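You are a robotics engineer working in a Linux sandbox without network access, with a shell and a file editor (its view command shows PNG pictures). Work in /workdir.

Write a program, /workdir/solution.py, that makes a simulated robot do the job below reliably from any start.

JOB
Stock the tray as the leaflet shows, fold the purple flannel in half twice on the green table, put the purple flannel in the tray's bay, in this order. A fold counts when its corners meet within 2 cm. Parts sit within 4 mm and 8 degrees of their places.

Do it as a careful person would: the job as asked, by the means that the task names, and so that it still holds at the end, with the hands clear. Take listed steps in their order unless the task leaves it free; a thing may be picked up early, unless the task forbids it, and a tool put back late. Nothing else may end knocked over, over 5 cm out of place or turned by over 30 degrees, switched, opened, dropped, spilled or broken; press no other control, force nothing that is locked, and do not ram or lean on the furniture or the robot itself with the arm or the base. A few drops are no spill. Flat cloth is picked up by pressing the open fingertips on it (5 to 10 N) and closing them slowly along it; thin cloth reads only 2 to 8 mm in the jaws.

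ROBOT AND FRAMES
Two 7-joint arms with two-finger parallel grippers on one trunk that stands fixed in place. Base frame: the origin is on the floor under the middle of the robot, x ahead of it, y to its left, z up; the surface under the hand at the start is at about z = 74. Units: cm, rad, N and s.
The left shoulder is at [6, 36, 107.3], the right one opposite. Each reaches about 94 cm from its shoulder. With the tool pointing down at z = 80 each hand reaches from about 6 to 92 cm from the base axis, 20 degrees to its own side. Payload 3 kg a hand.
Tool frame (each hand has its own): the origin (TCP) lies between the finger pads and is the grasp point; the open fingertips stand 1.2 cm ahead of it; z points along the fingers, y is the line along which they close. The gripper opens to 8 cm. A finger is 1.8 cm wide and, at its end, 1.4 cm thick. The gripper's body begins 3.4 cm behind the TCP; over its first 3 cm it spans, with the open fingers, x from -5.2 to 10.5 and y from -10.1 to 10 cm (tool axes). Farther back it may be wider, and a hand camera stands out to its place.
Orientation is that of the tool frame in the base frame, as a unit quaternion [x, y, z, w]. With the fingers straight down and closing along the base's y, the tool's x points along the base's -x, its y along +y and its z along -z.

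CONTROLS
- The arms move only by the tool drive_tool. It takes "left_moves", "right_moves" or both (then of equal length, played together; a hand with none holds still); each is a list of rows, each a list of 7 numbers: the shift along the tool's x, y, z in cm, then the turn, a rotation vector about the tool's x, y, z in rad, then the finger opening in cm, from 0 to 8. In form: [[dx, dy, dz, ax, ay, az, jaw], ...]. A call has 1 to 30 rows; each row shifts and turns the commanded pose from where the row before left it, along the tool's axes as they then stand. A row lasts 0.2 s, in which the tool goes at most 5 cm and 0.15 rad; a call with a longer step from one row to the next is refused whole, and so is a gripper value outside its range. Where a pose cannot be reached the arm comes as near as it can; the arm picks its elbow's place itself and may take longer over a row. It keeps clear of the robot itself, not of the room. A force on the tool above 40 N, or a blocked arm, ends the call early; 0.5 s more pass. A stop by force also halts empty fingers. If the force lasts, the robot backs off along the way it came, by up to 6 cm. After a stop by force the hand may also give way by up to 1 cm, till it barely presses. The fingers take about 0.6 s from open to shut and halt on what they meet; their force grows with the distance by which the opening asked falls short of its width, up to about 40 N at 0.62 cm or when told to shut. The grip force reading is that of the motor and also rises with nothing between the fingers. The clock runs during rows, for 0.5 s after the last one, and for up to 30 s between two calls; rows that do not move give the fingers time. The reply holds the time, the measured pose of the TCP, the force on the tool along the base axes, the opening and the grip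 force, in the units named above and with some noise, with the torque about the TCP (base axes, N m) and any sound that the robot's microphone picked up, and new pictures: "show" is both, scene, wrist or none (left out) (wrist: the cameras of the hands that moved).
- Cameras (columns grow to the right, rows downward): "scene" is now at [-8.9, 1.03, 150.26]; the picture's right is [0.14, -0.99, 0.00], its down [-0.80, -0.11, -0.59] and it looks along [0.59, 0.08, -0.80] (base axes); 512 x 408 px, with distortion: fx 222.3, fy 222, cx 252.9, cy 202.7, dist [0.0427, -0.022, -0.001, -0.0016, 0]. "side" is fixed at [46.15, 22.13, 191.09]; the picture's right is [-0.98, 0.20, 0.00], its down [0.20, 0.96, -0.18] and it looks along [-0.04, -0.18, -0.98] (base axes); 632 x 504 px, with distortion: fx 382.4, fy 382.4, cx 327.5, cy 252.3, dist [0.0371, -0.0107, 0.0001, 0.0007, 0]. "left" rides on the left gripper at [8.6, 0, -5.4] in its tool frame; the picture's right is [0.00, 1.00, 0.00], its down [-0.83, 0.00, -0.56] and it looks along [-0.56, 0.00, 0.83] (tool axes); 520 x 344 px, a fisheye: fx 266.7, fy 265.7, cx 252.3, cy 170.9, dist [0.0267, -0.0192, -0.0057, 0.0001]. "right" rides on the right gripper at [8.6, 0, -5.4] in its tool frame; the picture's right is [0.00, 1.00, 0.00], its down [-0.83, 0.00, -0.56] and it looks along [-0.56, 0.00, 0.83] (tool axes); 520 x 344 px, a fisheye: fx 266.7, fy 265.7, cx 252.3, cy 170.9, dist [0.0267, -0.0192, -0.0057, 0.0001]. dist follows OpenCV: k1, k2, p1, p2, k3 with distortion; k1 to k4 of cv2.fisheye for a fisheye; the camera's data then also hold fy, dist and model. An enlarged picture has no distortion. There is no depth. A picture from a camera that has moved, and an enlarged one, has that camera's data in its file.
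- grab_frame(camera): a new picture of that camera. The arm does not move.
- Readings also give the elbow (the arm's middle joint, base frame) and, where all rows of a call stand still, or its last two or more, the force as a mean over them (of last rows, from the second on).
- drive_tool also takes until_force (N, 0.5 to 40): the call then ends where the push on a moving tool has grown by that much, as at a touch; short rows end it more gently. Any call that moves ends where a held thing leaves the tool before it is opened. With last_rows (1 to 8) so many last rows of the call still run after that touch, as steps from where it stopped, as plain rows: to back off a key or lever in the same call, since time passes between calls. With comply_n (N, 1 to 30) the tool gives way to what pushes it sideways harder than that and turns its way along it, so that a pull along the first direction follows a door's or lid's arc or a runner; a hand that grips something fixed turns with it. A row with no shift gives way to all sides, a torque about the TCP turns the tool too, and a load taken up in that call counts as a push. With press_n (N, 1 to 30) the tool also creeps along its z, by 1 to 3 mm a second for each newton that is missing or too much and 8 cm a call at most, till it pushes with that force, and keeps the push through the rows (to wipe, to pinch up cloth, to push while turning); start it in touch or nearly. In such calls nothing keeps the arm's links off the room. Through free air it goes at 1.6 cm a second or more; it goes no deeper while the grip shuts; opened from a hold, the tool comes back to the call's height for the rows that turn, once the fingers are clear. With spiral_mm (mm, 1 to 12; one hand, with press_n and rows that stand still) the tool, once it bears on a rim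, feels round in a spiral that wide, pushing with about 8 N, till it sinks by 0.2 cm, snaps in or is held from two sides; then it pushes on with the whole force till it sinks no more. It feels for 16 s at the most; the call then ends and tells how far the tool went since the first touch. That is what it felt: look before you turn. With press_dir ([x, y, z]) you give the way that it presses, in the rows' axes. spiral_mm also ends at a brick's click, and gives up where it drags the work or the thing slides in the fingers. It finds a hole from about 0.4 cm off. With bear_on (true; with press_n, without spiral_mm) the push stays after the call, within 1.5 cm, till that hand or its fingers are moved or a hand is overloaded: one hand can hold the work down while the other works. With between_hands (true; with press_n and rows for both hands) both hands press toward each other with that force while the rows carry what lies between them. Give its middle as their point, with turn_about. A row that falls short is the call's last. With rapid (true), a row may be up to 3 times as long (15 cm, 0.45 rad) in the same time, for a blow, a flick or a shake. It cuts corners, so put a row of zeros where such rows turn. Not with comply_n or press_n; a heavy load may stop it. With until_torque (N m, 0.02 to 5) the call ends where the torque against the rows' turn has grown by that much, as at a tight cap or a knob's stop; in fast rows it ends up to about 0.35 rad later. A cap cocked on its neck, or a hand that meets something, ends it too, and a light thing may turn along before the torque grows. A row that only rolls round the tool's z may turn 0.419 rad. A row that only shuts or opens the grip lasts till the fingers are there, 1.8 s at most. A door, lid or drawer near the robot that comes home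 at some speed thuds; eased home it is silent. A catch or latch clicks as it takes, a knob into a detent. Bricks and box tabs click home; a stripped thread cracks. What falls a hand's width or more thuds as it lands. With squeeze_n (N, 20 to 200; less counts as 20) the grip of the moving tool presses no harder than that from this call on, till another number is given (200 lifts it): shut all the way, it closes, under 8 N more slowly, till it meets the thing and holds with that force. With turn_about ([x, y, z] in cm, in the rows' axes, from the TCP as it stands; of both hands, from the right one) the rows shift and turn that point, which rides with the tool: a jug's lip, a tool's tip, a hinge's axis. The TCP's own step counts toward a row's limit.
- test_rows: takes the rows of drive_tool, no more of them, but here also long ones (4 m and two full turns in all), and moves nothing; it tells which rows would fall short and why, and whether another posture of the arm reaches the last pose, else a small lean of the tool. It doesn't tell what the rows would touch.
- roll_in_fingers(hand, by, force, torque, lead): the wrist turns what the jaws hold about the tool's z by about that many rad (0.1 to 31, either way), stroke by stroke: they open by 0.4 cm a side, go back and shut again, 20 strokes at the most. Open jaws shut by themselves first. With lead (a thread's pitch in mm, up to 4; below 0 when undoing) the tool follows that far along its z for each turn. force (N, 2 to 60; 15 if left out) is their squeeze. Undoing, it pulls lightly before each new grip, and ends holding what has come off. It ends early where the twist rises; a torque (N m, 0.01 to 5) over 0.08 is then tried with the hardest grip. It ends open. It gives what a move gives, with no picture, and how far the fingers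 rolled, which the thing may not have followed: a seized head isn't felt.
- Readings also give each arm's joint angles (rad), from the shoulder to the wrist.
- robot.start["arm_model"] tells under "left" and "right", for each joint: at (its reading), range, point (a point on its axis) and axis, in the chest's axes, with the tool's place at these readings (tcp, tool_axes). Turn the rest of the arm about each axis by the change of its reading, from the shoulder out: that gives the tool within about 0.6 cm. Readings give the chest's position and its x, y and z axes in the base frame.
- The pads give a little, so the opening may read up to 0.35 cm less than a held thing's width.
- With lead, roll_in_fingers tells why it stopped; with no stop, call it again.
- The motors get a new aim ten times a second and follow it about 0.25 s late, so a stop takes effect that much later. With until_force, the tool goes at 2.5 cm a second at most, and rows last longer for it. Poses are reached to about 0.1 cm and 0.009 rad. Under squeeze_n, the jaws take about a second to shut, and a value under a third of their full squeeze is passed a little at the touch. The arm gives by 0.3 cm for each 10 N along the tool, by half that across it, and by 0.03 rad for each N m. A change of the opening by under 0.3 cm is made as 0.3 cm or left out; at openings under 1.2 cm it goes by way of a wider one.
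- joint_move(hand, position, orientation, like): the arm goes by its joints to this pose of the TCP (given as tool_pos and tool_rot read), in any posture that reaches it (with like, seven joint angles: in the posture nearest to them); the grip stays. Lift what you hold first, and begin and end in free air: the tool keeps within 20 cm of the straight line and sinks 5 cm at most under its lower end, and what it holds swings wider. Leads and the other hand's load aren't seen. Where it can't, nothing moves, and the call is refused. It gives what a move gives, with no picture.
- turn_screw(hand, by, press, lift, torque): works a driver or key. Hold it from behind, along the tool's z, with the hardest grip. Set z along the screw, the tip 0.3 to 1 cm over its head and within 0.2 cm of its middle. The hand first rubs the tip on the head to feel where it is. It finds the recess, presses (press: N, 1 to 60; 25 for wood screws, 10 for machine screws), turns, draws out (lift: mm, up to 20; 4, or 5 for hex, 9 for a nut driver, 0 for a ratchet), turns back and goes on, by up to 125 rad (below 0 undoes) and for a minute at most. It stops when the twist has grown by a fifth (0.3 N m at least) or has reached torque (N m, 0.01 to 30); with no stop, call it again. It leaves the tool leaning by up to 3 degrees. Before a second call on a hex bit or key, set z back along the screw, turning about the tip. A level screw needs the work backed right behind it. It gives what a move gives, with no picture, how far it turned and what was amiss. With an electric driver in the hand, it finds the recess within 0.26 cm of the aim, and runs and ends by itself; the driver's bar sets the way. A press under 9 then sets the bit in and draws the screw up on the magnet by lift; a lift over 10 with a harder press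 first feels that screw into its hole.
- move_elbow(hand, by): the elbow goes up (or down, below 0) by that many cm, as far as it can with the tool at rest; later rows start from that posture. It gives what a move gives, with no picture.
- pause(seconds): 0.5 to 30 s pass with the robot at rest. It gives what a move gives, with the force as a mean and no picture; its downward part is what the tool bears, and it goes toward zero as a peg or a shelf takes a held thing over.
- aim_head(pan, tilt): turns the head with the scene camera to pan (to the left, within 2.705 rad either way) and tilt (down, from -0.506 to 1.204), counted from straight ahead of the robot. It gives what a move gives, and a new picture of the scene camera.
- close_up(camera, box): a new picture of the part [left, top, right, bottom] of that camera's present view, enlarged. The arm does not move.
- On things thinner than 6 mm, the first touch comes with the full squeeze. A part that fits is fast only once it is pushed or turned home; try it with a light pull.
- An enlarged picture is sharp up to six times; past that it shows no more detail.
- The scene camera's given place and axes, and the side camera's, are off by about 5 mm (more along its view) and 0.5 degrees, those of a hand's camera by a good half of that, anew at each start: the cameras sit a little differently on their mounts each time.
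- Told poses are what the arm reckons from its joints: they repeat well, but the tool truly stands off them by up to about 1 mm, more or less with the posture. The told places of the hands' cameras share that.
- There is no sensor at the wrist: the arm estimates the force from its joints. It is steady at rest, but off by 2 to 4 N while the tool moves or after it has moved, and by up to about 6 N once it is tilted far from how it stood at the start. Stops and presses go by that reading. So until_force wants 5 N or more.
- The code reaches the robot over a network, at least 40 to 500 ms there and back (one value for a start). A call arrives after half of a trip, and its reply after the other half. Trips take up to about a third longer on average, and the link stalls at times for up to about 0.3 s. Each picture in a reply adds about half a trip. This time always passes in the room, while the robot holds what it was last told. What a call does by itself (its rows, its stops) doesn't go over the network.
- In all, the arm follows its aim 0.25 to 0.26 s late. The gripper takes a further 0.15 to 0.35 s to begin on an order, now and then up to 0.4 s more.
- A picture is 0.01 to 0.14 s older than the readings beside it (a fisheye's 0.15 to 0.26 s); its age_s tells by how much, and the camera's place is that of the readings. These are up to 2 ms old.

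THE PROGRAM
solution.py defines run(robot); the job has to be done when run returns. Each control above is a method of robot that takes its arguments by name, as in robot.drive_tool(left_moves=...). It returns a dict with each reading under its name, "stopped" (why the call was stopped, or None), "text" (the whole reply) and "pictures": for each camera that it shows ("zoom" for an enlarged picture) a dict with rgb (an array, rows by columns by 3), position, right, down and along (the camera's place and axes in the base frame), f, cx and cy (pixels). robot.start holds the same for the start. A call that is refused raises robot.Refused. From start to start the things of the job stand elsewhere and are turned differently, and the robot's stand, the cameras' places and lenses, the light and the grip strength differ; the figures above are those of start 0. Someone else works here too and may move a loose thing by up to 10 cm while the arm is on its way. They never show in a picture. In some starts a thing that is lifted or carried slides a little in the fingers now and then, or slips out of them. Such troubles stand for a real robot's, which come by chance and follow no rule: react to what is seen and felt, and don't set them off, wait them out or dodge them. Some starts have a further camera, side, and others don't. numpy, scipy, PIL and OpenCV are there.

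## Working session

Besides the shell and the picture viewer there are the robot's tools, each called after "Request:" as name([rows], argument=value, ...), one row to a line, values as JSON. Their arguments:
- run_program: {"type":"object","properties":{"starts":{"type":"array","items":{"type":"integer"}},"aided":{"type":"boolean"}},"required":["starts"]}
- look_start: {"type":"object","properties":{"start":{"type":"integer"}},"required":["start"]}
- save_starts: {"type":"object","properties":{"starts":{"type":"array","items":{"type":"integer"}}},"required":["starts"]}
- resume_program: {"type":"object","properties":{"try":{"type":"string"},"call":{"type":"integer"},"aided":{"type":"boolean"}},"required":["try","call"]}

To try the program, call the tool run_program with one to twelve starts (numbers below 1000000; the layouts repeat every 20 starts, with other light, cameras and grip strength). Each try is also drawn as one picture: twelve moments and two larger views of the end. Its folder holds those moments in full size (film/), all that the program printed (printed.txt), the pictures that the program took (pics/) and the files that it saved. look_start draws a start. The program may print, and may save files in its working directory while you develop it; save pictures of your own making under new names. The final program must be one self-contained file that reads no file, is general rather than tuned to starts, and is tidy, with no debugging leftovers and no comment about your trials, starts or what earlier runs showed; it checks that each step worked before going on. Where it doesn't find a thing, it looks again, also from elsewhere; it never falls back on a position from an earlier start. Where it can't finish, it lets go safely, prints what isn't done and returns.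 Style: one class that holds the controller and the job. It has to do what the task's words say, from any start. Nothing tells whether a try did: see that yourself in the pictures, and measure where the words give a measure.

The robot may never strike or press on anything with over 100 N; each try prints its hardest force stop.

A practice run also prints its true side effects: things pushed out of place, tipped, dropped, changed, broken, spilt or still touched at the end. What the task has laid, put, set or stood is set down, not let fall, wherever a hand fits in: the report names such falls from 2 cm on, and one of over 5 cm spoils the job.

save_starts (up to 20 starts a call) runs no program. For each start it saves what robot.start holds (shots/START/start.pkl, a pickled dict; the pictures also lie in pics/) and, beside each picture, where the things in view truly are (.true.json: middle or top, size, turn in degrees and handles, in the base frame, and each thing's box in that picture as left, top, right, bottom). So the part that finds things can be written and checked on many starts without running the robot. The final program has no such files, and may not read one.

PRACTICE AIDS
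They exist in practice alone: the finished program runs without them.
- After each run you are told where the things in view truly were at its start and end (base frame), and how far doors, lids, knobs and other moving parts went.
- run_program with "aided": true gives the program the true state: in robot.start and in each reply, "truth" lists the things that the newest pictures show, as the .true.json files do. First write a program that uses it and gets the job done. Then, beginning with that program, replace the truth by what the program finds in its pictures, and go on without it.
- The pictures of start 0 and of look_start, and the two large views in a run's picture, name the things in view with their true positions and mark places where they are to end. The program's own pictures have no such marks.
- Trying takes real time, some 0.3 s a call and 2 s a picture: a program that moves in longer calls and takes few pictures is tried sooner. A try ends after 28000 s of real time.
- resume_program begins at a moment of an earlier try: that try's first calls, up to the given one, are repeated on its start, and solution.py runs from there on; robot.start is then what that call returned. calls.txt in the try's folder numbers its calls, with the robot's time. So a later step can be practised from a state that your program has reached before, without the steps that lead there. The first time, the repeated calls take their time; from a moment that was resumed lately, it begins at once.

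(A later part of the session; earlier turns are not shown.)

Request:
run_program(starts=[62,63,64,65,66,67,68,69,70,71,72,73], aided=true)

```text
start 62: the program ran to its end; ended at 746 s after 348 calls; force stops 0; side effects: none; picture: runs/026_start62/film.png
truly, at the start (base frame, cm): little green bottle middle [58.2, 55.4, 78.0], turned -56.0 degrees; little pink bottle middle [39.1, 16.6, 78.0], turned -89.0 degrees; little black bottle middle [43.3, 51.1, 78.0], turned 84.0 degrees; little yellow bottle middle [43.6, 24.1, 78.0], turned 106.0 degrees; blue tumbler middle [39.4, 37.2, 78.0], turned -2.0 degrees; soap dish middle [40.3, 6.8, 75.0], turned 65.0 degrees; guest soap middle [47.7, -7.1, 75.2], turned -67.0 degrees; purple flannel middle [63.6, -27.2, 75.5], its own corners [[61.7, -21.7, 74.3], [51.4, -34.0, 74.4], [57.7, -36.2, 74.3], [76.8, -26.6, 74.3]], 39% lying open; green table top [73.4, 0.0, 74.0], turned -90.0 degrees; tray's bay top [60.4, 19.8, 74.6], turned -90.0 degrees; welcome tray middle [60.4, 27.0, 75.4], turned -90.0 degrees; leaflet middle [88.6, 35.3, 87.3], turned -90.0 degrees
truly, at the end (base frame, cm): little green bottle middle [68.6, 42.1, 78.6], turned -89.0 degrees; little pink bottle middle [63.2, 42.1, 78.6], turned -91.0 degrees; little black bottle middle [57.8, 42.3, 78.6], turned -89.0 degrees; little yellow bottle middle [52.4, 42.2, 78.6], turned -89.0 degrees; blue tumbler middle [65.6, 35.2, 78.6], turned 26.0 degrees; soap dish middle [55.5, 35.1, 75.6], turned -90.0 degrees; guest soap middle [55.4, 35.4, 76.3], turned 90.0 degrees; purple flannel middle [60.8, 20.3, 76.1], its own corners [[54.8, 27.4, 76.7], [55.1, 28.8, 76.2], [54.8, 28.1, 75.4], [54.4, 27.6, 74.9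]], 25% lying open; green table top [73.4, 0.0, 74.0], turned -90.0 degrees; tray's bay top [60.4, 19.8, 74.6], turned -90.0 degrees

start 63: the program ran to its end; ended at 789 s after 359 calls; force stops 0; side effects: none; picture: runs/026_start63/film.png
truly, at the start (base frame, cm): little green bottle middle [50.6, 54.3, 78.0], turned 170.0 degrees; little pink bottle middle [38.9, 34.5, 78.0], turned 73.0 degrees; little black bottle middle [32.6, 32.2, 78.0], turned -124.0 degrees; little yellow bottle middle [34.8, 43.4, 78.0], turned -115.0 degrees; blue tumbler middle [38.2, 22.4, 78.0], turned -110.0 degrees; soap dish middle [37.1, 14.3, 75.0], turned -78.0 degrees; guest soap middle [46.4, 0.0, 75.2], turned 138.0 degrees; purple flannel middle [56.1, -26.9, 76.0], its own corners [[52.6, -22.4, 74.3], [49.3, -35.6, 75.9], [54.9, -35.1, 77.4], [68.5, -22.1, 74.3]], 34% lying open; green table top [68.4, 5.0, 74.0], turned -90.0 degrees; tray's bay top [55.4, 24.8, 74.6], turned -90.0 degrees; welcome tray middle [55.4, 32.0, 75.4], turned -90.0 degrees
truly, at the end (base frame, cm): little green bottle middle [63.5, 47.1, 78.6], turned -87.0 degrees; little pink bottle middle [58.2, 47.2, 78.6], turned -87.0 degrees; little black bottle middle [52.7, 47.2, 78.6], turned -89.0 degrees; little yellow bottle middle [47.3, 47.3, 78.6], turned -87.0 degrees; blue tumbler middle [60.6, 40.2, 78.6], turned -79.0 degrees; soap dish middle [50.4, 40.1, 75.6], turned 91.0 degrees; guest soap middle [50.8, 40.3, 76.3], turned -89.0 degrees; purple flannel middle [55.3, 24.9, 76.1], its own corners [[49.5, 32.9, 76.8], [48.1, 33.2, 75.4], [49.6, 33.4, 74.9], [50.5, 31.8, 74.9]], 25% lying open; green table top [68.4, 5.0, 74.0], turned -90.0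 degrees; tray's bay top [55.4, 24.8, 74.6], turned -90.0 degrees

start 64: the program ran to its end; ended at 826 s after 417 calls; force stops 0; side effects: none; picture: runs/026_start64/film.png
truly, at the start (base frame, cm): little green bottle middle [39.4, 11.0, 78.0], turned 143.0 degrees; little pink bottle middle [38.2, 37.4, 78.0], turned -60.0 degrees; little black bottle middle [40.8, 17.6, 78.0], turned 5.0 degrees; little yellow bottle middle [38.1, 50.6, 78.0], turned -32.0 degrees; blue tumbler middle [49.1, -3.2, 78.0], turned 36.0 degrees; soap dish middle [35.1, 25.9, 75.0], turned 10.0 degrees; guest soap middle [41.1, 1.7, 75.2], turned -179.0 degrees; purple flannel middle [51.1, -22.9, 75.6], its own corners [[46.7, -19.5, 74.3], [44.3, -35.5, 74.4], [50.0, -32.8, 74.9], [62.5, -14.3, 74.3]], 38% lying open; green table top [68.4, 5.0, 74.0], turned -90.0 degrees; tray's bay top [55.4, 24.9, 74.6], turned -90.0 degrees; welcome tray middle [55.4, 32.0, 75.4], turned -90.0 degrees; leaflet middle [88.8, 22.7, 87.3], turned -73.0 degrees
truly, at the end (base frame, cm): little green bottle middle [63.6, 47.3, 78.6], turned -90.0 degrees; little pink bottle middle [58.2, 47.1, 78.6], turned -91.0 degrees; little black bottle middle [52.6, 47.2, 78.6], turned -90.0 degrees; little yellow bottle middle [47.4, 47.2, 78.6], turned -91.0 degrees; blue tumbler middle [60.6, 40.1, 78.6], turned 66.0 degrees; soap dish middle [50.5, 40.2, 75.6], turned -90.0 degrees; guest soap middle [50.2, 40.1, 76.3], turned -94.0 degrees; purple flannel middle [55.8, 24.7, 76.4], its own corners [[49.3, 29.7, 74.9], [49.1, 31.1, 75.9], [48.3, 32.6, 75.8], [48.4, 31.3, 77.3]], 24% lying open; green table top [68.4, 5.0, 74.0], turned -90.0 degrees; tray's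 bay top [55.4, 24.9, 74.6], turned -90.0 degrees

start 65: the program ran to its end; ended at 692 s after 372 calls; force stops 0; side effects: none; picture: runs/026_start65/film.png
truly, at the start (base frame, cm): little green bottle middle [40.3, 41.5, 78.0], turned 28.0 degrees; little pink bottle middle [32.2, 32.5, 78.0], turned -89.0 degrees; little black bottle middle [35.1, 41.7, 78.0], turned -120.0 degrees; little yellow bottle middle [30.7, 25.0, 78.0], turned 122.0 degrees; blue tumbler middle [36.3, 16.6, 78.0], turned -85.0 degrees; soap dish middle [38.8, 29.1, 75.0], turned -165.0 degrees; guest soap middle [36.8, 3.5, 75.2], turned 164.0 degrees; purple flannel middle [47.6, -34.4, 75.7], its own corners [[44.0, -30.0, 74.3], [37.0, -44.0, 74.4], [46.4, -41.7, 75.0], [59.8, -29.4, 74.3]], 39% lying open; green table top [68.4, -5.0, 74.0], turned -90.0 degrees; tray's bay top [55.4, 14.9, 74.6], turned -90.0 degrees; welcome tray middle [55.4, 22.0, 75.4], turned -90.0 degrees; leaflet middle [87.7, 11.8, 87.3], turned -106.0 degrees
truly, at the end (base frame, cm): little green bottle middle [63.5, 37.1, 78.6], turned -87.0 degrees; little pink bottle middle [58.1, 37.2, 78.6], turned -92.0 degrees; little black bottle middle [52.8, 37.1, 78.6], turned -90.0 degrees; little yellow bottle middle [47.3, 37.2, 78.6], turned -88.0 degrees; blue tumbler middle [60.5, 30.2, 78.6], turned -56.0 degrees; soap dish middle [50.4, 30.1, 75.6], turned -89.0 degrees; guest soap middle [50.5, 30.2, 76.3], turned -87.0 degrees; purple flannel middle [54.1, 14.8, 76.4], its own corners [[50.1, 23.9, 76.7], [50.4, 22.4, 78.7], [46.8, 22.1, 76.2], [49.5, 23.4, 75.9]], 24% lying open; green table top [68.4, -5.0, 74.0], turned -90.0 degrees; tray's bay top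 [55.4, 14.8, 74.6], turned -90.0 degrees

start 66: the program ran to its end; ended at 908 s after 445 calls; force stops 0; side effects: none; picture: runs/026_start66/film.png
truly, at the start (base frame, cm): little green bottle middle [43.8, 15.7, 78.0], turned 133.0 degrees; little pink bottle middle [43.4, 50.2, 78.0], turned -17.0 degrees; little black bottle middle [45.4, 57.9, 78.0], turned 121.0 degrees; little yellow bottle middle [42.5, 38.5, 78.0], turned -16.0 degrees; blue tumbler middle [39.0, 27.2, 78.0], turned -111.0 degrees; soap dish middle [52.8, 7.6, 75.0], turned -112.0 degrees; guest soap middle [41.6, 1.8, 75.2], turned -120.0 degrees; purple flannel middle [54.8, -29.4, 75.6], its own corners [[49.4, -26.8, 74.3], [51.0, -42.8, 74.4], [57.0, -39.6, 74.3], [64.0, -19.9, 74.3]], 39% lying open; green table top [73.4, 5.0, 74.0], turned -90.0 degrees; tray's bay top [60.4, 24.9, 74.6], turned -90.0 degrees; welcome tray middle [60.4, 32.0, 75.4], turned -90.0 degrees
truly, at the end (base frame, cm): little green bottle middle [68.6, 47.1, 78.6], turned -89.0 degrees; little pink bottle middle [63.2, 47.1, 78.6], turned -92.0 degrees; little black bottle middle [57.8, 47.3, 78.6], turned -89.0 degrees; little yellow bottle middle [52.4, 47.1, 78.6], turned -92.0 degrees; blue tumbler middle [65.7, 40.2, 78.6], turned -81.0 degrees; soap dish middle [55.4, 40.2, 75.6], turned 90.0 degrees; guest soap middle [55.4, 40.3, 76.3], turned -89.0 degrees; purple flannel middle [62.2, 22.9, 76.0], its own corners [[54.0, 31.1, 76.3], [54.1, 32.8, 75.0], [54.3, 30.0, 75.1], [58.2, 9.5, 74.4]], 33% lying open; green table top [73.4, 5.0, 74.0], turned -90.0 degrees; tray's bay top [60.4, 24.9, 74.6], turned -90.0 degrees

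start 67: the program ran to its end; ended at 747 s after 372 calls; force stops 0; side effects: none; picture: runs/026_start67/film.png
truly, at the start (base frame, cm): little green bottle middle [35.5, 39.3, 78.0], turned 28.0 degrees; little pink bottle middle [41.4, 25.4, 78.0], turned 18.0 degrees; little black bottle middle [40.9, 16.5, 78.0], turned -74.0 degrees; little yellow bottle middle [42.7, 30.8, 78.0], turned 151.0 degrees; blue tumbler middle [40.9, 8.7, 78.0], turned -91.0 degrees; soap dish middle [44.1, 39.2, 75.0], turned 12.0 degrees; guest soap middle [51.8, -0.3, 75.2], turned -179.0 degrees; purple flannel middle [57.9, -29.1, 75.8], its own corners [[55.1, -24.2, 74.3], [47.0, -37.5, 74.4], [53.2, -37.9, 77.8], [71.0, -26.7, 74.3]], 37% lying open; green table top [73.4, 0.0, 74.0], turned -90.0 degrees; tray's bay top [60.4, 19.8, 74.6], turned -90.0 degrees; welcome tray middle [60.4, 27.0, 75.4], turned -90.0 degrees
truly, at the end (base frame, cm): little green bottle middle [68.6, 42.1, 78.6], turned -90.0 degrees; little pink bottle middle [63.2, 42.1, 78.6], turned -92.0 degrees; little black bottle middle [57.8, 42.3, 78.6], turned -89.0 degrees; little yellow bottle middle [52.4, 42.3, 78.6], turned -88.0 degrees; blue tumbler middle [65.6, 35.2, 78.6], turned -58.0 degrees; soap dish middle [55.4, 35.1, 75.6], turned 91.0 degrees; guest soap middle [55.3, 35.3, 76.3], turned -89.0 degrees; purple flannel middle [63.0, 13.4, 76.6], its own corners [[56.6, 24.7, 74.9], [58.1, 27.4, 75.7], [55.2, 6.6, 74.9], [55.5, 6.0, 74.3]], 33% lying open; green table top [73.4, 0.0, 74.0], turned -90.0 degrees; tray's bay top [60.4, 19.8, 74.6], turned -90.0 degrees

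start 68: the program ran to its end; ended at 801 s after 357 calls; force stops 0; side effects: none; picture: runs/026_start68/film.png
truly, at the start (base frame, cm): little green bottle middle [46.2, 22.8, 78.0], turned -93.0 degrees; little pink bottle middle [41.4, 25.8, 78.0], turned -86.0 degrees; little black bottle middle [46.0, 35.7, 78.0], turned 0.0 degrees; little yellow bottle middle [43.6, 0.6, 78.0], turned -10.0 degrees; blue tumbler middle [41.8, 10.5, 78.0], turned -17.0 degrees; soap dish middle [45.1, -9.2, 75.0], turned -90.0 degrees; guest soap middle [50.9, -24.7, 75.2], turned -153.0 degrees; purple flannel middle [53.4, -37.8, 75.6], its own corners [[51.1, -32.6, 74.3], [41.1, -44.6, 74.4], [47.4, -44.0, 74.9], [66.2, -37.4, 74.4]], 37% lying open; green table top [73.4, -10.0, 74.0], turned -90.0 degrees; tray's bay top [60.4, 9.8, 74.6], turned -90.0 degrees; welcome tray middle [60.4, 17.0, 75.4], turned -90.0 degrees; leaflet middle [91.5, 24.9, 87.3], turned -85.0 degrees
truly, at the end (base frame, cm): little green bottle middle [68.6, 32.2, 78.6], turned -88.0 degrees; little pink bottle middle [63.2, 32.1, 78.6], turned -92.0 degrees; little black bottle middle [57.8, 32.3, 78.6], turned -92.0 degrees; little yellow bottle middle [52.3, 32.1, 78.6], turned -92.0 degrees; blue tumbler middle [65.6, 25.3, 78.6], turned 13.0 degrees; soap dish middle [55.4, 25.2, 75.6], turned 90.0 degrees; guest soap middle [55.4, 25.5, 76.3], turned -89.0 degrees; purple flannel middle [48.9, -16.3, 75.8], its own corners [[43.0, -7.0, 74.8], [43.4, -8.8, 76.9], [40.6, -18.3, 74.3], [42.5, -7.6, 74.3]], 28% lying open; green table top [73.4, -10.0, 74.0], turned -90.0 degrees; tray's bay top [60.4, 9.8, 74.6], turned -90.0 degrees

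start 69: the program ran to its end; ended at 832 s after 395 calls; force stops 0; side effects: none; picture: runs/026_start69/film.png
truly, at the start (base frame, cm): little green bottle middle [55.3, 47.6, 78.0], turned 177.0 degrees; little pink bottle middle [49.8, 19.7, 78.0], turned -100.0 degrees; little black bottle middle [45.7, 12.4, 78.0], turned -35.0 degrees; little yellow bottle middle [42.7, 39.4, 78.0], turned -11.0 degrees; blue tumbler middle [45.2, 30.8, 78.0], turned 169.0 degrees; soap dish middle [46.4, 1.0, 75.0], turned 106.0 degrees; guest soap middle [48.4, -9.3, 75.2], turned 105.0 degrees; purple flannel middle [62.0, -33.9, 75.8], its own corners [[58.8, -29.4, 74.3], [51.1, -43.1, 74.4], [58.0, -41.6, 77.9], [75.5, -30.3, 74.3]], 38% lying open; green table top [78.4, -5.0, 74.0], turned -90.0 degrees; tray's bay top [65.4, 14.8, 74.6], turned -90.0 degrees; welcome tray middle [65.4, 22.0, 75.4], turned -90.0 degrees; leaflet middle [92.3, 20.4, 87.3], turned -86.0 degrees
truly, at the end (base frame, cm): little green bottle middle [73.6, 37.1, 78.6], turned -70.0 degrees; little pink bottle middle [68.2, 37.1, 78.6], turned -91.0 degrees; little black bottle middle [62.7, 37.2, 78.6], turned -89.0 degrees; little yellow bottle middle [57.4, 37.1, 78.6], turned -92.0 degrees; blue tumbler middle [70.6, 30.2, 78.6], turned 141.0 degrees; soap dish middle [60.5, 30.1, 75.6], turned -90.0 degrees; guest soap middle [60.4, 30.1, 76.3], turned 91.0 degrees; purple flannel middle [72.0, -53.9, 74.3], its own corners [[73.6, -33.2, 74.3], [92.1, -55.8, 74.4], [70.2, -74.1, 75.9], [51.5, -52.7, 74.3]], 100% lying open; green table top [78.4, -5.0, 74.0], turned -90.0 degrees; tray's bay top [65.4, 14.8, 74.6], turned -90.0 degrees; welcome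 tray middle [65.4, 22.0, 75.4], turned -90.0 degrees; leaflet middle [92.3, 20.4, 87.3], turned -86.0 degrees

start 70: the program ran to its end; ended at 845 s after 366 calls; force stops 0; side effects: none; picture: runs/026_start70/film.png
truly, at the start (base frame, cm): little green bottle middle [49.0, 60.7, 78.0], turned 80.0 degrees; little pink bottle middle [46.5, 55.5, 78.0], turned 176.0 degrees; little black bottle middle [42.5, 32.6, 78.0], turned -27.0 degrees; little yellow bottle middle [45.8, 42.8, 78.0], turned 30.0 degrees; blue tumbler middle [41.7, 23.0, 78.0], turned 93.0 degrees; soap dish middle [40.0, 11.6, 75.0], turned -92.0 degrees; guest soap middle [52.8, -13.4, 75.2], turned 47.0 degrees; purple flannel middle [62.4, -35.1, 75.8], its own corners [[58.3, -30.5, 74.3], [53.1, -46.2, 74.4], [62.0, -42.3, 75.1], [74.0, -28.7, 74.3]], 39% lying open; green table top [73.4, 0.0, 74.0], turned -90.0 degrees; tray's bay top [60.4, 19.8, 74.6], turned -90.0 degrees; welcome tray middle [60.4, 27.0, 75.4], turned -90.0 degrees; leaflet middle [91.5, 41.0, 87.3], turned -74.0 degrees
truly, at the end (base frame, cm): little green bottle middle [68.6, 42.3, 78.6], turned -90.0 degrees; little pink bottle middle [63.2, 42.1, 78.6], turned -92.0 degrees; little black bottle middle [57.8, 42.1, 78.6], turned -91.0 degrees; little yellow bottle middle [52.4, 42.2, 78.6], turned -91.0 degrees; blue tumbler middle [65.6, 35.2, 78.6], turned 63.0 degrees; soap dish middle [55.5, 35.1, 75.6], turned 91.0 degrees; guest soap middle [55.6, 35.1, 76.3], turned 90.0 degrees; purple flannel middle [55.9, -13.7, 75.2], its own corners [[43.7, -10.8, 75.0], [65.9, 0.2, 76.2], [59.2, -13.6, 74.3], [47.4, -17.6, 75.0]], 52% lying open; green table top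 [73.4, 0.0, 74.0], turned -90.0 degrees; tray's bay top [60.4, 19.8, 74.6], turned -90.0 degrees; welcome tray middle [60.4, 27.0, 75.4], turned -90.0 degrees; leaflet middle [91.5, 41.0, 87.3], turned -74.0 degrees

start 71: the program ran to its end; ended at 676 s after 357 calls; force stops 0; side effects: none; picture: runs/026_start71/film.png
truly, at the start (base frame, cm): little green bottle middle [44.9, 22.7, 78.0], turned 7.0 degrees; little pink bottle middle [49.2, 13.4, 78.0], turned -25.0 degrees; little black bottle middle [60.4, 38.5, 78.0], turned 171.0 degrees; little yellow bottle middle [46.2, 42.9, 78.0], turned -2.0 degrees; blue tumbler middle [48.2, 2.9, 78.0], turned -83.0 degrees; soap dish middle [50.8, -16.4, 75.0], turned -113.0 degrees; guest soap middle [62.7, -13.5, 75.2], turned -11.0 degrees; purple flannel middle [62.2, -43.1, 75.7], its own corners [[59.9, -38.1, 74.3], [50.5, -51.3, 74.4], [57.7, -52.2, 74.8], [75.0, -40.9, 74.3]], 38% lying open; green table top [78.4, -10.0, 74.0], turned -90.0 degrees; tray's bay top [65.4, 9.8, 74.6], turned -90.0 degrees; welcome tray middle [65.4, 17.0, 75.4], turned -90.0 degrees; leaflet middle [95.6, 12.0, 87.3], turned -91.0 degrees
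truly, at the end (base frame, cm): little green bottle middle [73.6, 32.2, 78.6], turned -87.0 degrees; little pink bottle middle [68.2, 32.2, 78.6], turned -92.0 degrees; little black bottle middle [62.8, 32.2, 78.6], turned -92.0 degrees; little yellow bottle middle [57.4, 32.1, 78.6], turned -93.0 degrees; blue tumbler middle [70.6, 25.2, 78.6], turned -54.0 degrees; soap dish middle [60.5, 25.2, 75.6], turned 91.0 degrees; guest soap middle [60.5, 25.1, 76.3], turned 91.0 degrees; purple flannel middle [67.2, 7.3, 76.5], its own corners [[60.6, 18.3, 76.9], [61.0, 18.1, 75.6], [61.2, 15.9, 76.1], [62.3, -6.8, 74.3]], 31% lying open; green table top [78.4, -10.0, 74.0], turned -90.0 degrees; tray's bay top [65.4, 9.8, 74.6], turned -90.0 degrees

start 72: the program ran to its end; ended at 765 s after 343 calls; force stops 0; side effects: none; picture: runs/026_start72/film.png
truly, at the start (base frame, cm): little green bottle middle [41.5, 38.8, 78.0], turned 155.0 degrees; little pink bottle middle [41.8, 9.8, 78.0], turned -150.0 degrees; little black bottle middle [40.8, 0.4, 78.0], turned 94.0 degrees; little yellow bottle middle [52.8, 40.6, 78.0], turned 172.0 degrees; blue tumbler middle [43.2, 20.5, 78.0], turned -122.0 degrees; soap dish middle [39.8, -13.9, 75.0], turned -149.0 degrees; guest soap middle [49.6, -14.4, 75.2], turned 79.0 degrees; purple flannel middle [65.1, -36.4, 75.7], its own corners [[60.9, -32.4, 74.3], [57.9, -48.5, 74.4], [63.8, -46.1, 74.9], [75.4, -30.3, 74.4]], 37% lying open; green table top [73.4, -10.0, 74.0], turned -90.0 degrees; tray's bay top [60.4, 9.9, 74.6], turned -90.0 degrees; welcome tray middle [60.4, 17.0, 75.4], turned -90.0 degrees; leaflet middle [87.5, 9.4, 87.3], turned -88.0 degrees
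truly, at the end (base frame, cm): little green bottle middle [68.6, 32.2, 78.6], turned -90.0 degrees; little pink bottle middle [63.2, 32.2, 78.6], turned -92.0 degrees; little black bottle middle [57.8, 32.2, 78.6], turned -88.0 degrees; little yellow bottle middle [52.4, 32.3, 78.6], turned -89.0 degrees; blue tumbler middle [65.6, 25.2, 78.6], turned -153.0 degrees; soap dish middle [55.4, 25.2, 75.6], turned 91.0 degrees; guest soap middle [55.4, 25.1, 76.3], turned 92.0 degrees; purple flannel middle [61.4, 9.4, 76.2], its own corners [[55.9, 18.1, 75.1], [56.0, 17.6, 77.0], [53.8, 14.4, 74.9], [55.6, 17.4, 74.9]], 25% lying open; green table top [73.4, -10.0, 74.0], turned -90.0 degrees; tray's bay top [60.4, 9.8, 74.6], turned -90.0 degrees

start 73: the program ran to its end; ended at 872 s after 484 calls; force stops 0; side effects: none; picture: runs/026_start73/film.png
truly, at the start (base frame, cm): little green bottle middle [34.5, 20.2, 78.0], turned 48.0 degrees; little pink bottle middle [28.9, 37.5, 78.0], turned 54.0 degrees; little black bottle middle [33.5, 28.9, 78.0], turned 93.0 degrees; little yellow bottle middle [25.6, 12.7, 78.0], turned -107.0 degrees; blue tumbler middle [32.2, 12.6, 78.0], turned -75.0 degrees; soap dish middle [31.2, -0.2, 75.0], turned 92.0 degrees; guest soap middle [40.6, -8.3, 75.2], turned 162.0 degrees; purple flannel middle [49.8, -33.7, 75.6], its own corners [[46.6, -28.9, 74.3], [39.0, -42.8, 74.4], [45.6, -43.3, 74.6], [63.2, -29.9, 74.3]], 40% lying open; green table top [63.4, -5.0, 74.0], turned -90.0 degrees; tray's bay top [50.4, 14.9, 74.6], turned -90.0 degrees; welcome tray middle [50.4, 22.0, 75.4], turned -90.0 degrees; leaflet middle [83.4, 26.3, 87.3], turned -95.0 degrees
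truly, at the end (base frame, cm): little green bottle middle [58.4, 37.3, 78.6], turned -93.0 degrees; little pink bottle middle [53.2, 37.1, 78.6], turned -91.0 degrees; little black bottle middle [47.8, 37.2, 78.6], turned -89.0 degrees; little yellow bottle middle [42.4, 37.1, 78.6], turned -92.0 degrees; blue tumbler middle [55.7, 30.2, 78.6], turned -13.0 degrees; soap dish middle [45.4, 30.1, 75.6], turned -89.0 degrees; guest soap middle [45.4, 30.4, 76.3], turned -88.0 degrees; purple flannel middle [52.6, 12.5, 76.4], its own corners [[44.6, 19.7, 74.9], [44.6, 22.4, 74.9], [43.5, 19.9, 75.6], [50.3, -2.1, 74.4]], 30% lying open; green table top [63.4, -5.0, 74.0], turned -90.0 degrees; tray's bay top [50.4, 14.9, 74.6], turned -90.0 degrees
```

```bash
cd /workdir; for s in $(seq 62 73); do echo "== $s: $(grep -E '^(yellow|black|pink|green|tumbler|dish|soap) t' runs/026_start$s/log.txt | awk '{printf "%s@%d ", substr($1,1,3), $3}') | $(grep -cE 'SHORT' runs/026_start$s/log.txt) short $(grep -c untangle runs/026_start$s/log.txt) unt $(grep -c STOP runs/026_start$s/log.txt) stop $(grep -c ABANDON runs/026_start$s/log.txt) aband"; grep -E '^state' runs/026_start$s/log.txt | awk '{printf "%s:%d ", $2, $6/9}'; grep -o 'GAP.*' runs/026_start$s/log.txt | head -2 | tr '\n' ' '; grep -h STOCKED runs/026_start$s/log.txt; echo; done; grep -h '^CARRY' runs/026_*/log.txt | sort -k3,3 | cut -c7-170
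```

```text
== 62: yel@33 bla@73 pin@105 gre@144 tum@167 dis@191 dis@208 soa@232 pin@271  | 0 short 1 unt 1 stop 0 aband
0:38 0:63 0:81 0:82 1:51 2:26 GAP 0.82 GAP 1.57 STOCKED 6 t 740.6

== 63: yel@34 bla@70 pin@97 gre@137 yel@167 bla@197 tum@223 dis@250 soa@280  | 0 short 1 unt 0 stop 0 aband
0:32 0:65 0:90 0:84 0:98 1:51 2:26 GAP 1.12 GAP 1.30 STOCKED 7 t 783.4

== 64: yel@30 bla@58 pin@95 gre@107 pin@141 tum@187 dis@214 soa@242 pin@275  | 1 short 0 unt 0 stop 0 aband
0:36 0:61 0:93 0:97 0:95 0:97 0:97 0:97 1:49 2:26 GAP 0.41 GAP 1.84 STOCKED 6 t 822.6

== 65: yel@31 bla@63 pin@71 gre@92 yel@125 bla@152 pin@175 bla@207 tum@232 dis@254 soa@273  | 1 short 1 unt 0 stop 0 aband
0:37 0:78 0:92 0:98 1:51 2:26 GAP 1.06 GAP 1.30 STOCKED 6 t 688.0

== 66: yel@34 bla@62 pin@109 gre@136 yel@177 tum@204 dis@228 soa@255 soa@274 soa@318 soa@346 soa@371 soa@395  | 0 short 1 unt 2 stop 0 aband
0:37 0:67 0:78 0:80 0:92 0:91 1:51 2:27 GAP 0.85 GAP 2.20 STOCKED 6 t 903.7

== 67: yel@32 bla@69 pin@99 gre@138 gre@171 tum@210 dis@234 soa@255  | 3 short 0 unt 0 stop 0 aband
0:35 0:53 0:55 0:76 0:81 0:96 0:96 1:51 2:26 GAP 1.49 GAP 1.12 STOCKED 6 t 742.3

== 68: yel@36 bla@98 pin@126 gre@156 tum@184 dis@210 soa@236 soa@250  | 0 short 1 unt 0 stop 0 aband
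0:36 0:61 0:63 0:70 0:69 0:72 0:71 0:97 0:97 1:51 2:27 GAP 1.35 GAP 1.20 STOCKED 7 t 794.0

== 69: yel@35 bla@70 pin@99 gre@131 tum@158 dis@183 soa@227 pin@290 gre@325  | 0 short 1 unt 0 stop 0 aband
0:37 0:61 0:79 0:81 0:94 0:92 0:94 0:95 0:95 0:94 0:93 0:93 0:93 0:93 0:97 0:99 
== 70: yel@34 bla@84 pin@111 gre@151 tum@184 dis@209 soa@234 soa@246  | 2 short 1 unt 0 stop 0 aband
0:36 0:76 0:67 0:95 0:95 1:43 0:46 0:51 0:50 0:40 0:40 0:42 0:27 0:45 0:47 0:46 GAP 2.90 
== 71: yel@32 bla@63 pin@93 gre@116 tum@153 dis@175 soa@203 pin@235 gre@267  | 0 short 0 unt 0 stop 0 aband
0:36 0:53 0:77 0:75 1:49 2:26 GAP 1.12 GAP 2.31 STOCKED 5 t 671.4

== 72: yel@34 bla@71 pin@103 gre@141 tum@171 dis@195 soa@231  | 1 short 2 unt 0 stop 0 aband
0:35 0:64 0:91 0:91 0:92 0:98 1:49 2:27 GAP 1.24 GAP 1.90 STOCKED 7 t 757.5

== 73: yel@31 bla@59 pin@79 gre@101 yel@136 bla@172 pin@194 bla@224 bla@252 tum@282 dis@305 soa@329 pin@363 pin@386 pin@463  | 0 short 1 unt 1 stop 0 aband
0:39 0:56 0:93 0:100 1:51 2:26 GAP 0.42 GAP 2.02 STOCKED 7 t 865.5

0 far gap 0.9 before 1.20 hang 6.17 laid 2.02 after 2.06 land [-0.7  -2.12] moves [-0.1 -0.7] [-0.1  0.6] [0.  0.5] [ 0.2 -0.4] F 1.0
2 far gap 0.9 before 1.90 hang 11.00 laid 7.62 after 7.53 land [ 1.27 -2.34] moves [-2.  -3.5] [2.  0.5] [0.3 1.8] [-0.3  1.3] F -0.4
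2 far gap 1.15 before 3.51 hang 4.07 laid 3.69 after 3.76 land [ 2.18 -1.12] moves [1.5 0.3] [0.6 0. ] [-1.2 -0.3] [-0.9 -0.1] F -1.1
2 far gap 1.44 before 1.22 hang 8.84 laid 5.52 after 5.66 land [-0.42 -2.51] moves [-1.9 -2.8] [1.7 1.1] [0.2 0.9] [0.  0.8] F 1.6
3 far gap 1.12 before 1.78 hang 6.11 laid 2.90 after 2.97 land [ 0.38 -1.09] moves [-0.  -1.1] [0.2 0.4] [-0.7 -0.1] [0.5 0.8] F 0.7
0 near11 gap 1.28 before 2.20 hang 5.20 laid 3.83 after 3.28 land [ 0.15 -2.5 ] moves [-1.5 -0.3] [0.9 0.4] [0.7 0.2] [-0.  -0.1] F -0.6
0 near11 gap 1.31 before 1.57 hang 5.88 laid 2.33 after 1.84 land [ 0.67 -2.25] moves [ 0.1 -0. ] [0.3 0.3] [0.  0.1] [-0.4 -0.4] F 2.3
1 near11 gap 1.08 before 2.38 hang 3.74 laid 4.48 after 2.90 land [-0.15 -2.29] moves [-1.3 -0. ] [0.6 0.3] [0.5 0.1] [ 0.2 -0.4] F 0.9
1 near11 gap 1.22 before 1.70 hang 8.75 laid 2.78 after 2.69 land [ 0.22 -1.6 ] moves [-1.2  1.5] [ 0.6 -0.5] [ 0.3 -0.4] [ 0.3 -0.6] F 2.4
2 near11 gap 1.19 before 2.69 hang 8.76 laid 3.21 after 2.69 land [-0.98 -3.05] moves [-0.6 -0.5] [0.1 0.2] [-0.   0.2] [0.5 0.2] F 1.3
2 near11 gap 1.34 before 1.62 hang 5.30 laid 3.40 after 2.91 land [-0.17 -2.55] moves [-1.2 -0.3] [0.2 0.4] [0.5 0.1] [ 0.5 -0.2] F 2.1
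3 near11 gap 0.9 before 3.41 hang 15.65 laid 10.61 after 12.18 land [ 0.2  -6.48] moves [ 2.6 -7.1] [-1.   2.2] [-0.9  2.6] [-0.7  2.3] F 0.8
3 near11 gap 1.19 before 5.66 hang 9.89 laid 8.30 after 7.76 land [ 1.38 -2.21] moves [0.6 0.4] [-0.5  0.3] [-1.2 -1.1] [1.1 0.4] F 0.7
0 near3 gap 1.08 before 2.31 hang 4.80 laid 2.47 after 2.38 land [ 1.45 -1.04] moves [0.3 0. ] [-0.3 -0.1] [-0.   0.2] [ 0.  -0.1] F 0.6
0 near3 gap 1.28 before 1.30 hang 4.08 laid 2.60 after 1.63 land [ 1.97 -0.69] moves [0.5 0.1] [-0.2  0.2] [ 0.2 -0.3] [-0.4  0.1] F 3.5
1 near3 gap 1.06 before 3.28 hang 3.38 laid 2.62 after 3.33 land [ 3.7  -0.28] moves [-0.   0.2] [-0.3 -0. ] [ 0.4 -0.2] [-0.1  0. ] F 2.5
1 near3 gap 1.23 before 1.53 hang 4.96 laid 2.96 after 1.51 land [ 1.   -0.37] moves [0.3 0.3] [ 0.1 -0.3] [-0.1 -0.1] [-0.3  0.1] F 0.4
1 near3 gap 1.25 before 1.63 hang 3.80 laid 2.57 after 1.56 land [ 1.6  -0.49] moves [0.3 0.1] [-0.   0.1] [ 0.  -0.1] [-0.2 -0.1] F 1.9
1 near3 gap 1.33 before 1.99 hang 4.71 laid 1.90 after 2.60 land [ 1.12 -1.75] moves [-0.3 -0.6] [0.2 0. ] [-0.1  0. ] [0.2 0.5] F 0.3
2 near3 gap 1.22 before 1.56 hang 4.44 laid 1.87 after 1.78 land [ 2.48 -0.29] moves [ 0.3 -0. ] [0.2 0.1] [0. 0.] [-0.6 -0.1] F 1.5
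3 near3 gap 0.86 before 7.53 hang 25.14 laid 12.03 after 11.55 land [ 1.88 -3.52] moves [-1.5  2. ] [ 0.5 -3.5] [0.5 0.7] [0.5 0.8] F -0.1
3 near3 gap 1.28 before 4.66 hang 24.31 laid 9.80 after 9.02 land [ 1.35 -3.77] moves [-0.4 -3.4] [0.4 1.1] [-0.2  1.1] [0.1 1.2] F 0.8
3 near3 gap 1.33 before 3.41 hang 3.61 laid 3.30 after 2.83 land [ 0.98 -2.57] moves [0.1 0.3] [-0.3 -0.3] [0.  0.1] [ 0.1 -0.2] F 0.0
9 near3 gap 0.54 before 7.68 hang 23.27 laid 22.14 after 21.56 land [  3.68 -11.99] moves [-0.2  6.8] [ -2.6 -10.9] [ 2.5 -5.5] [0.3 9.6] F 2.0
9 near3 gap 0.77 before 9.01 hang 26.08 laid 24.83 after 25.16 land [ 3.7  -6.85] moves [  3.  -12.6] [-0.8  4.4] [-1.2  3.8] [-1.1  4.3] F 0.6
9 near3 gap 0.78 before 2.91 hang 27.37 laid 24.37 after 25.15 land [ 3.04 -8.48] moves [  3.8 -15.9] [-2.  5.] [-0.9  5.9] [-0.9  5. ] F -0.5
9 near3 gap 0.8 before 12.18 hang 25.04 laid 22.92 after 23.66 land [ 2.43 -7.44] moves [ 2.6 -8.3] [-0.5  2.9] [-1.3  2.9] [-0.8  2.5] F 0.8
9 near3 gap 0.95 before 4.38 hang 4.59 laid 3.92 after 4.25 land [ 2.62 -1.4 ] moves [0.1 0.1] [ 0.2 -0.1] [-0.1 -0.1] [-0.1  0.1] F -0.4
9 near3 gap 1.06 before 2.97 hang 3.74 laid 3.00 after 2.78 land [ 1.71 -0.42] moves [0.2 0.5] [ 0.2 -0.1] [-0.2 -0.3] [-0.3 -0.1] F 2.3
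9 near3 gap 1.12 before 2.64 hang 3.94 laid 1.70 after 1.43 land [ 2.08 -0.36] moves [0.8 0.3] [0.1 0.2] [-0.4 -0.3] [-0.4 -0.2] F 1.2
9 near3 gap 1.33 before 2.71 hang 3.14 laid 2.82 after 3.07 land [ 1.2  -2.08] moves [ 0.7 -0.1] [-0.5  0.1] [-0.2  0. ] [-0.  0.] F -0.1
9 near3 gap 1.35 before 2.25 hang 4.81 laid 3.60 after 3.76 land [ 1.52 -0.27] moves [-1.7 -1.5] [0.2 0.2] [0.5 0.4] [1.  0.8] F 0.5
0 near5 gap 1.17 before 1.90 hang 5.52 laid 3.94 after 1.53 land [ 2.4 -0.9] moves [-0.6 -0.2] [0.4 0.2] [-0.  -0.1] [0.2 0. ] F 2.1
0 near5 gap 1.4 before 1.84 hang 3.83 laid 1.77 after 1.99 land [ 0.65 -2.17] moves [-0.1 -0.1] [0.  0.1] [-0.   0.1] [ 0.1 -0.1] F -1.1
1 near5 gap 1.26 before 2.06 hang 4.47 laid 3.13 after 1.90 land [ 1.08 -1.39] moves [-0.4 -0.1] [ 0.1 -0.1] [ 0.  -0.1] [0.3 0.3] F 2.1
1 near5 gap 1.3 before 1.84 hang 2.93 laid 1.30 after 1.62 land [ 2.88 -0.57] moves [-0.1 -0.1] [ 0.  -0.1] [-0.2  0.1] [0.2 0.1] F 2.1
1 near5 gap 1.57 before 1.50 hang 6.78 laid 5.12 after 1.22 land [ 3.1  -0.68] moves [0.5 0.1] [-0.3 -0.1] [ 0.1 -0.2] [-0.3  0.3] F 2.4
3 near5 gap 1.08 before 5.40 hang 5.00 laid 4.30 after 4.30 land [ 2.8  -1.25] moves [-0.3 -0.2] [0.6 0.4] [-0.3 -0.3] [0. 0.] F 1.8
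3 near5 gap 1.1 before 2.91 hang 4.93 laid 4.14 after 2.64 land [ 1.73 -0.55] moves [ 0.3 -0.2] [-0.4 -0.1] [-0.1 -0. ] [0.2 0.4] F 1.3
3 near5 gap 1.42 before 2.69 hang 4.69 laid 3.99 after 2.44 land [ 1.77 -0.92] moves [ 0.1 -0.2] [-0.2  0. ] [-0.   0.1] [0.2 0.1] F 1.7
0 spine gap 1.16 before 1.30 hang 8.33 laid 1.60 after 1.70 land [ 0.82 -1.45] moves [ 0.9 -0.5] [-0.4  0.5] [0.  0.3] [-0.5 -0.2] F -1.0
0 spine gap 1.24 before 1.12 hang 8.16 laid 1.56 after 1.50 land [ 1.   -0.91] moves [ 0.5 -0.7] [-0.2 -0.2] [-0.2  0.5] [-0.1  0.5] F 2.2
0 spine gap 1.38 before 2.02 hang 3.38 laid 4.20 after 4.20 land [ 1.   -1.82] moves [ 0. -2.] [0.7 0.6] [-0.2  0.5] [-0.6  0.9] F -1.4
1 spine gap 1.18 before 4.20 hang 4.62 laid 3.40 after 3.51 land [ 0.52 -1.5 ] moves [ 0.2 -0.3] [0.  0.6] [ 0.  -0.1] [-0.2 -0.1] F -2.9
2 spine gap 0.95 before 1.51 hang 5.44 laid 5.33 after 5.40 land [0.4  0.08] moves [-2.8 -2.4] [0.5 1.2] [1.  0.6] [1.3 0.6] F 0.0
2 spine gap 1.19 before 2.90 hang 3.93 laid 4.55 after 4.66 land [ 0.88 -2.87] moves [ 0.2 -2. ] [-0.2 -0.4] [-0.3  0.5] [0.2 1.9] F 1.6
2 spine gap 1.22 before 2.60 hang 5.20 laid 3.31 after 3.41 land [ 1.23 -0.75] moves [ 0.1 -0.5] [0.2 0.3] [0.  0.2] [-0.3 -0. ] F -1.3
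2 spine gap 1.25 before 3.33 hang 7.86 laid 3.41 after 3.41 land [ 1.58 -1.75] moves [1.5 0.2] [-0.2 -1.1] [-0.6  0.4] [-0.7  0.4] F 0.0
3 spine gap 1.2 before 3.76 hang 5.03 laid 2.82 after 2.91 land [ 1.75 -0.95] moves [-0.8  0.3] [-0.2 -0.1] [0.9 0.3] [ 0.1 -0.4] F -1.1
```

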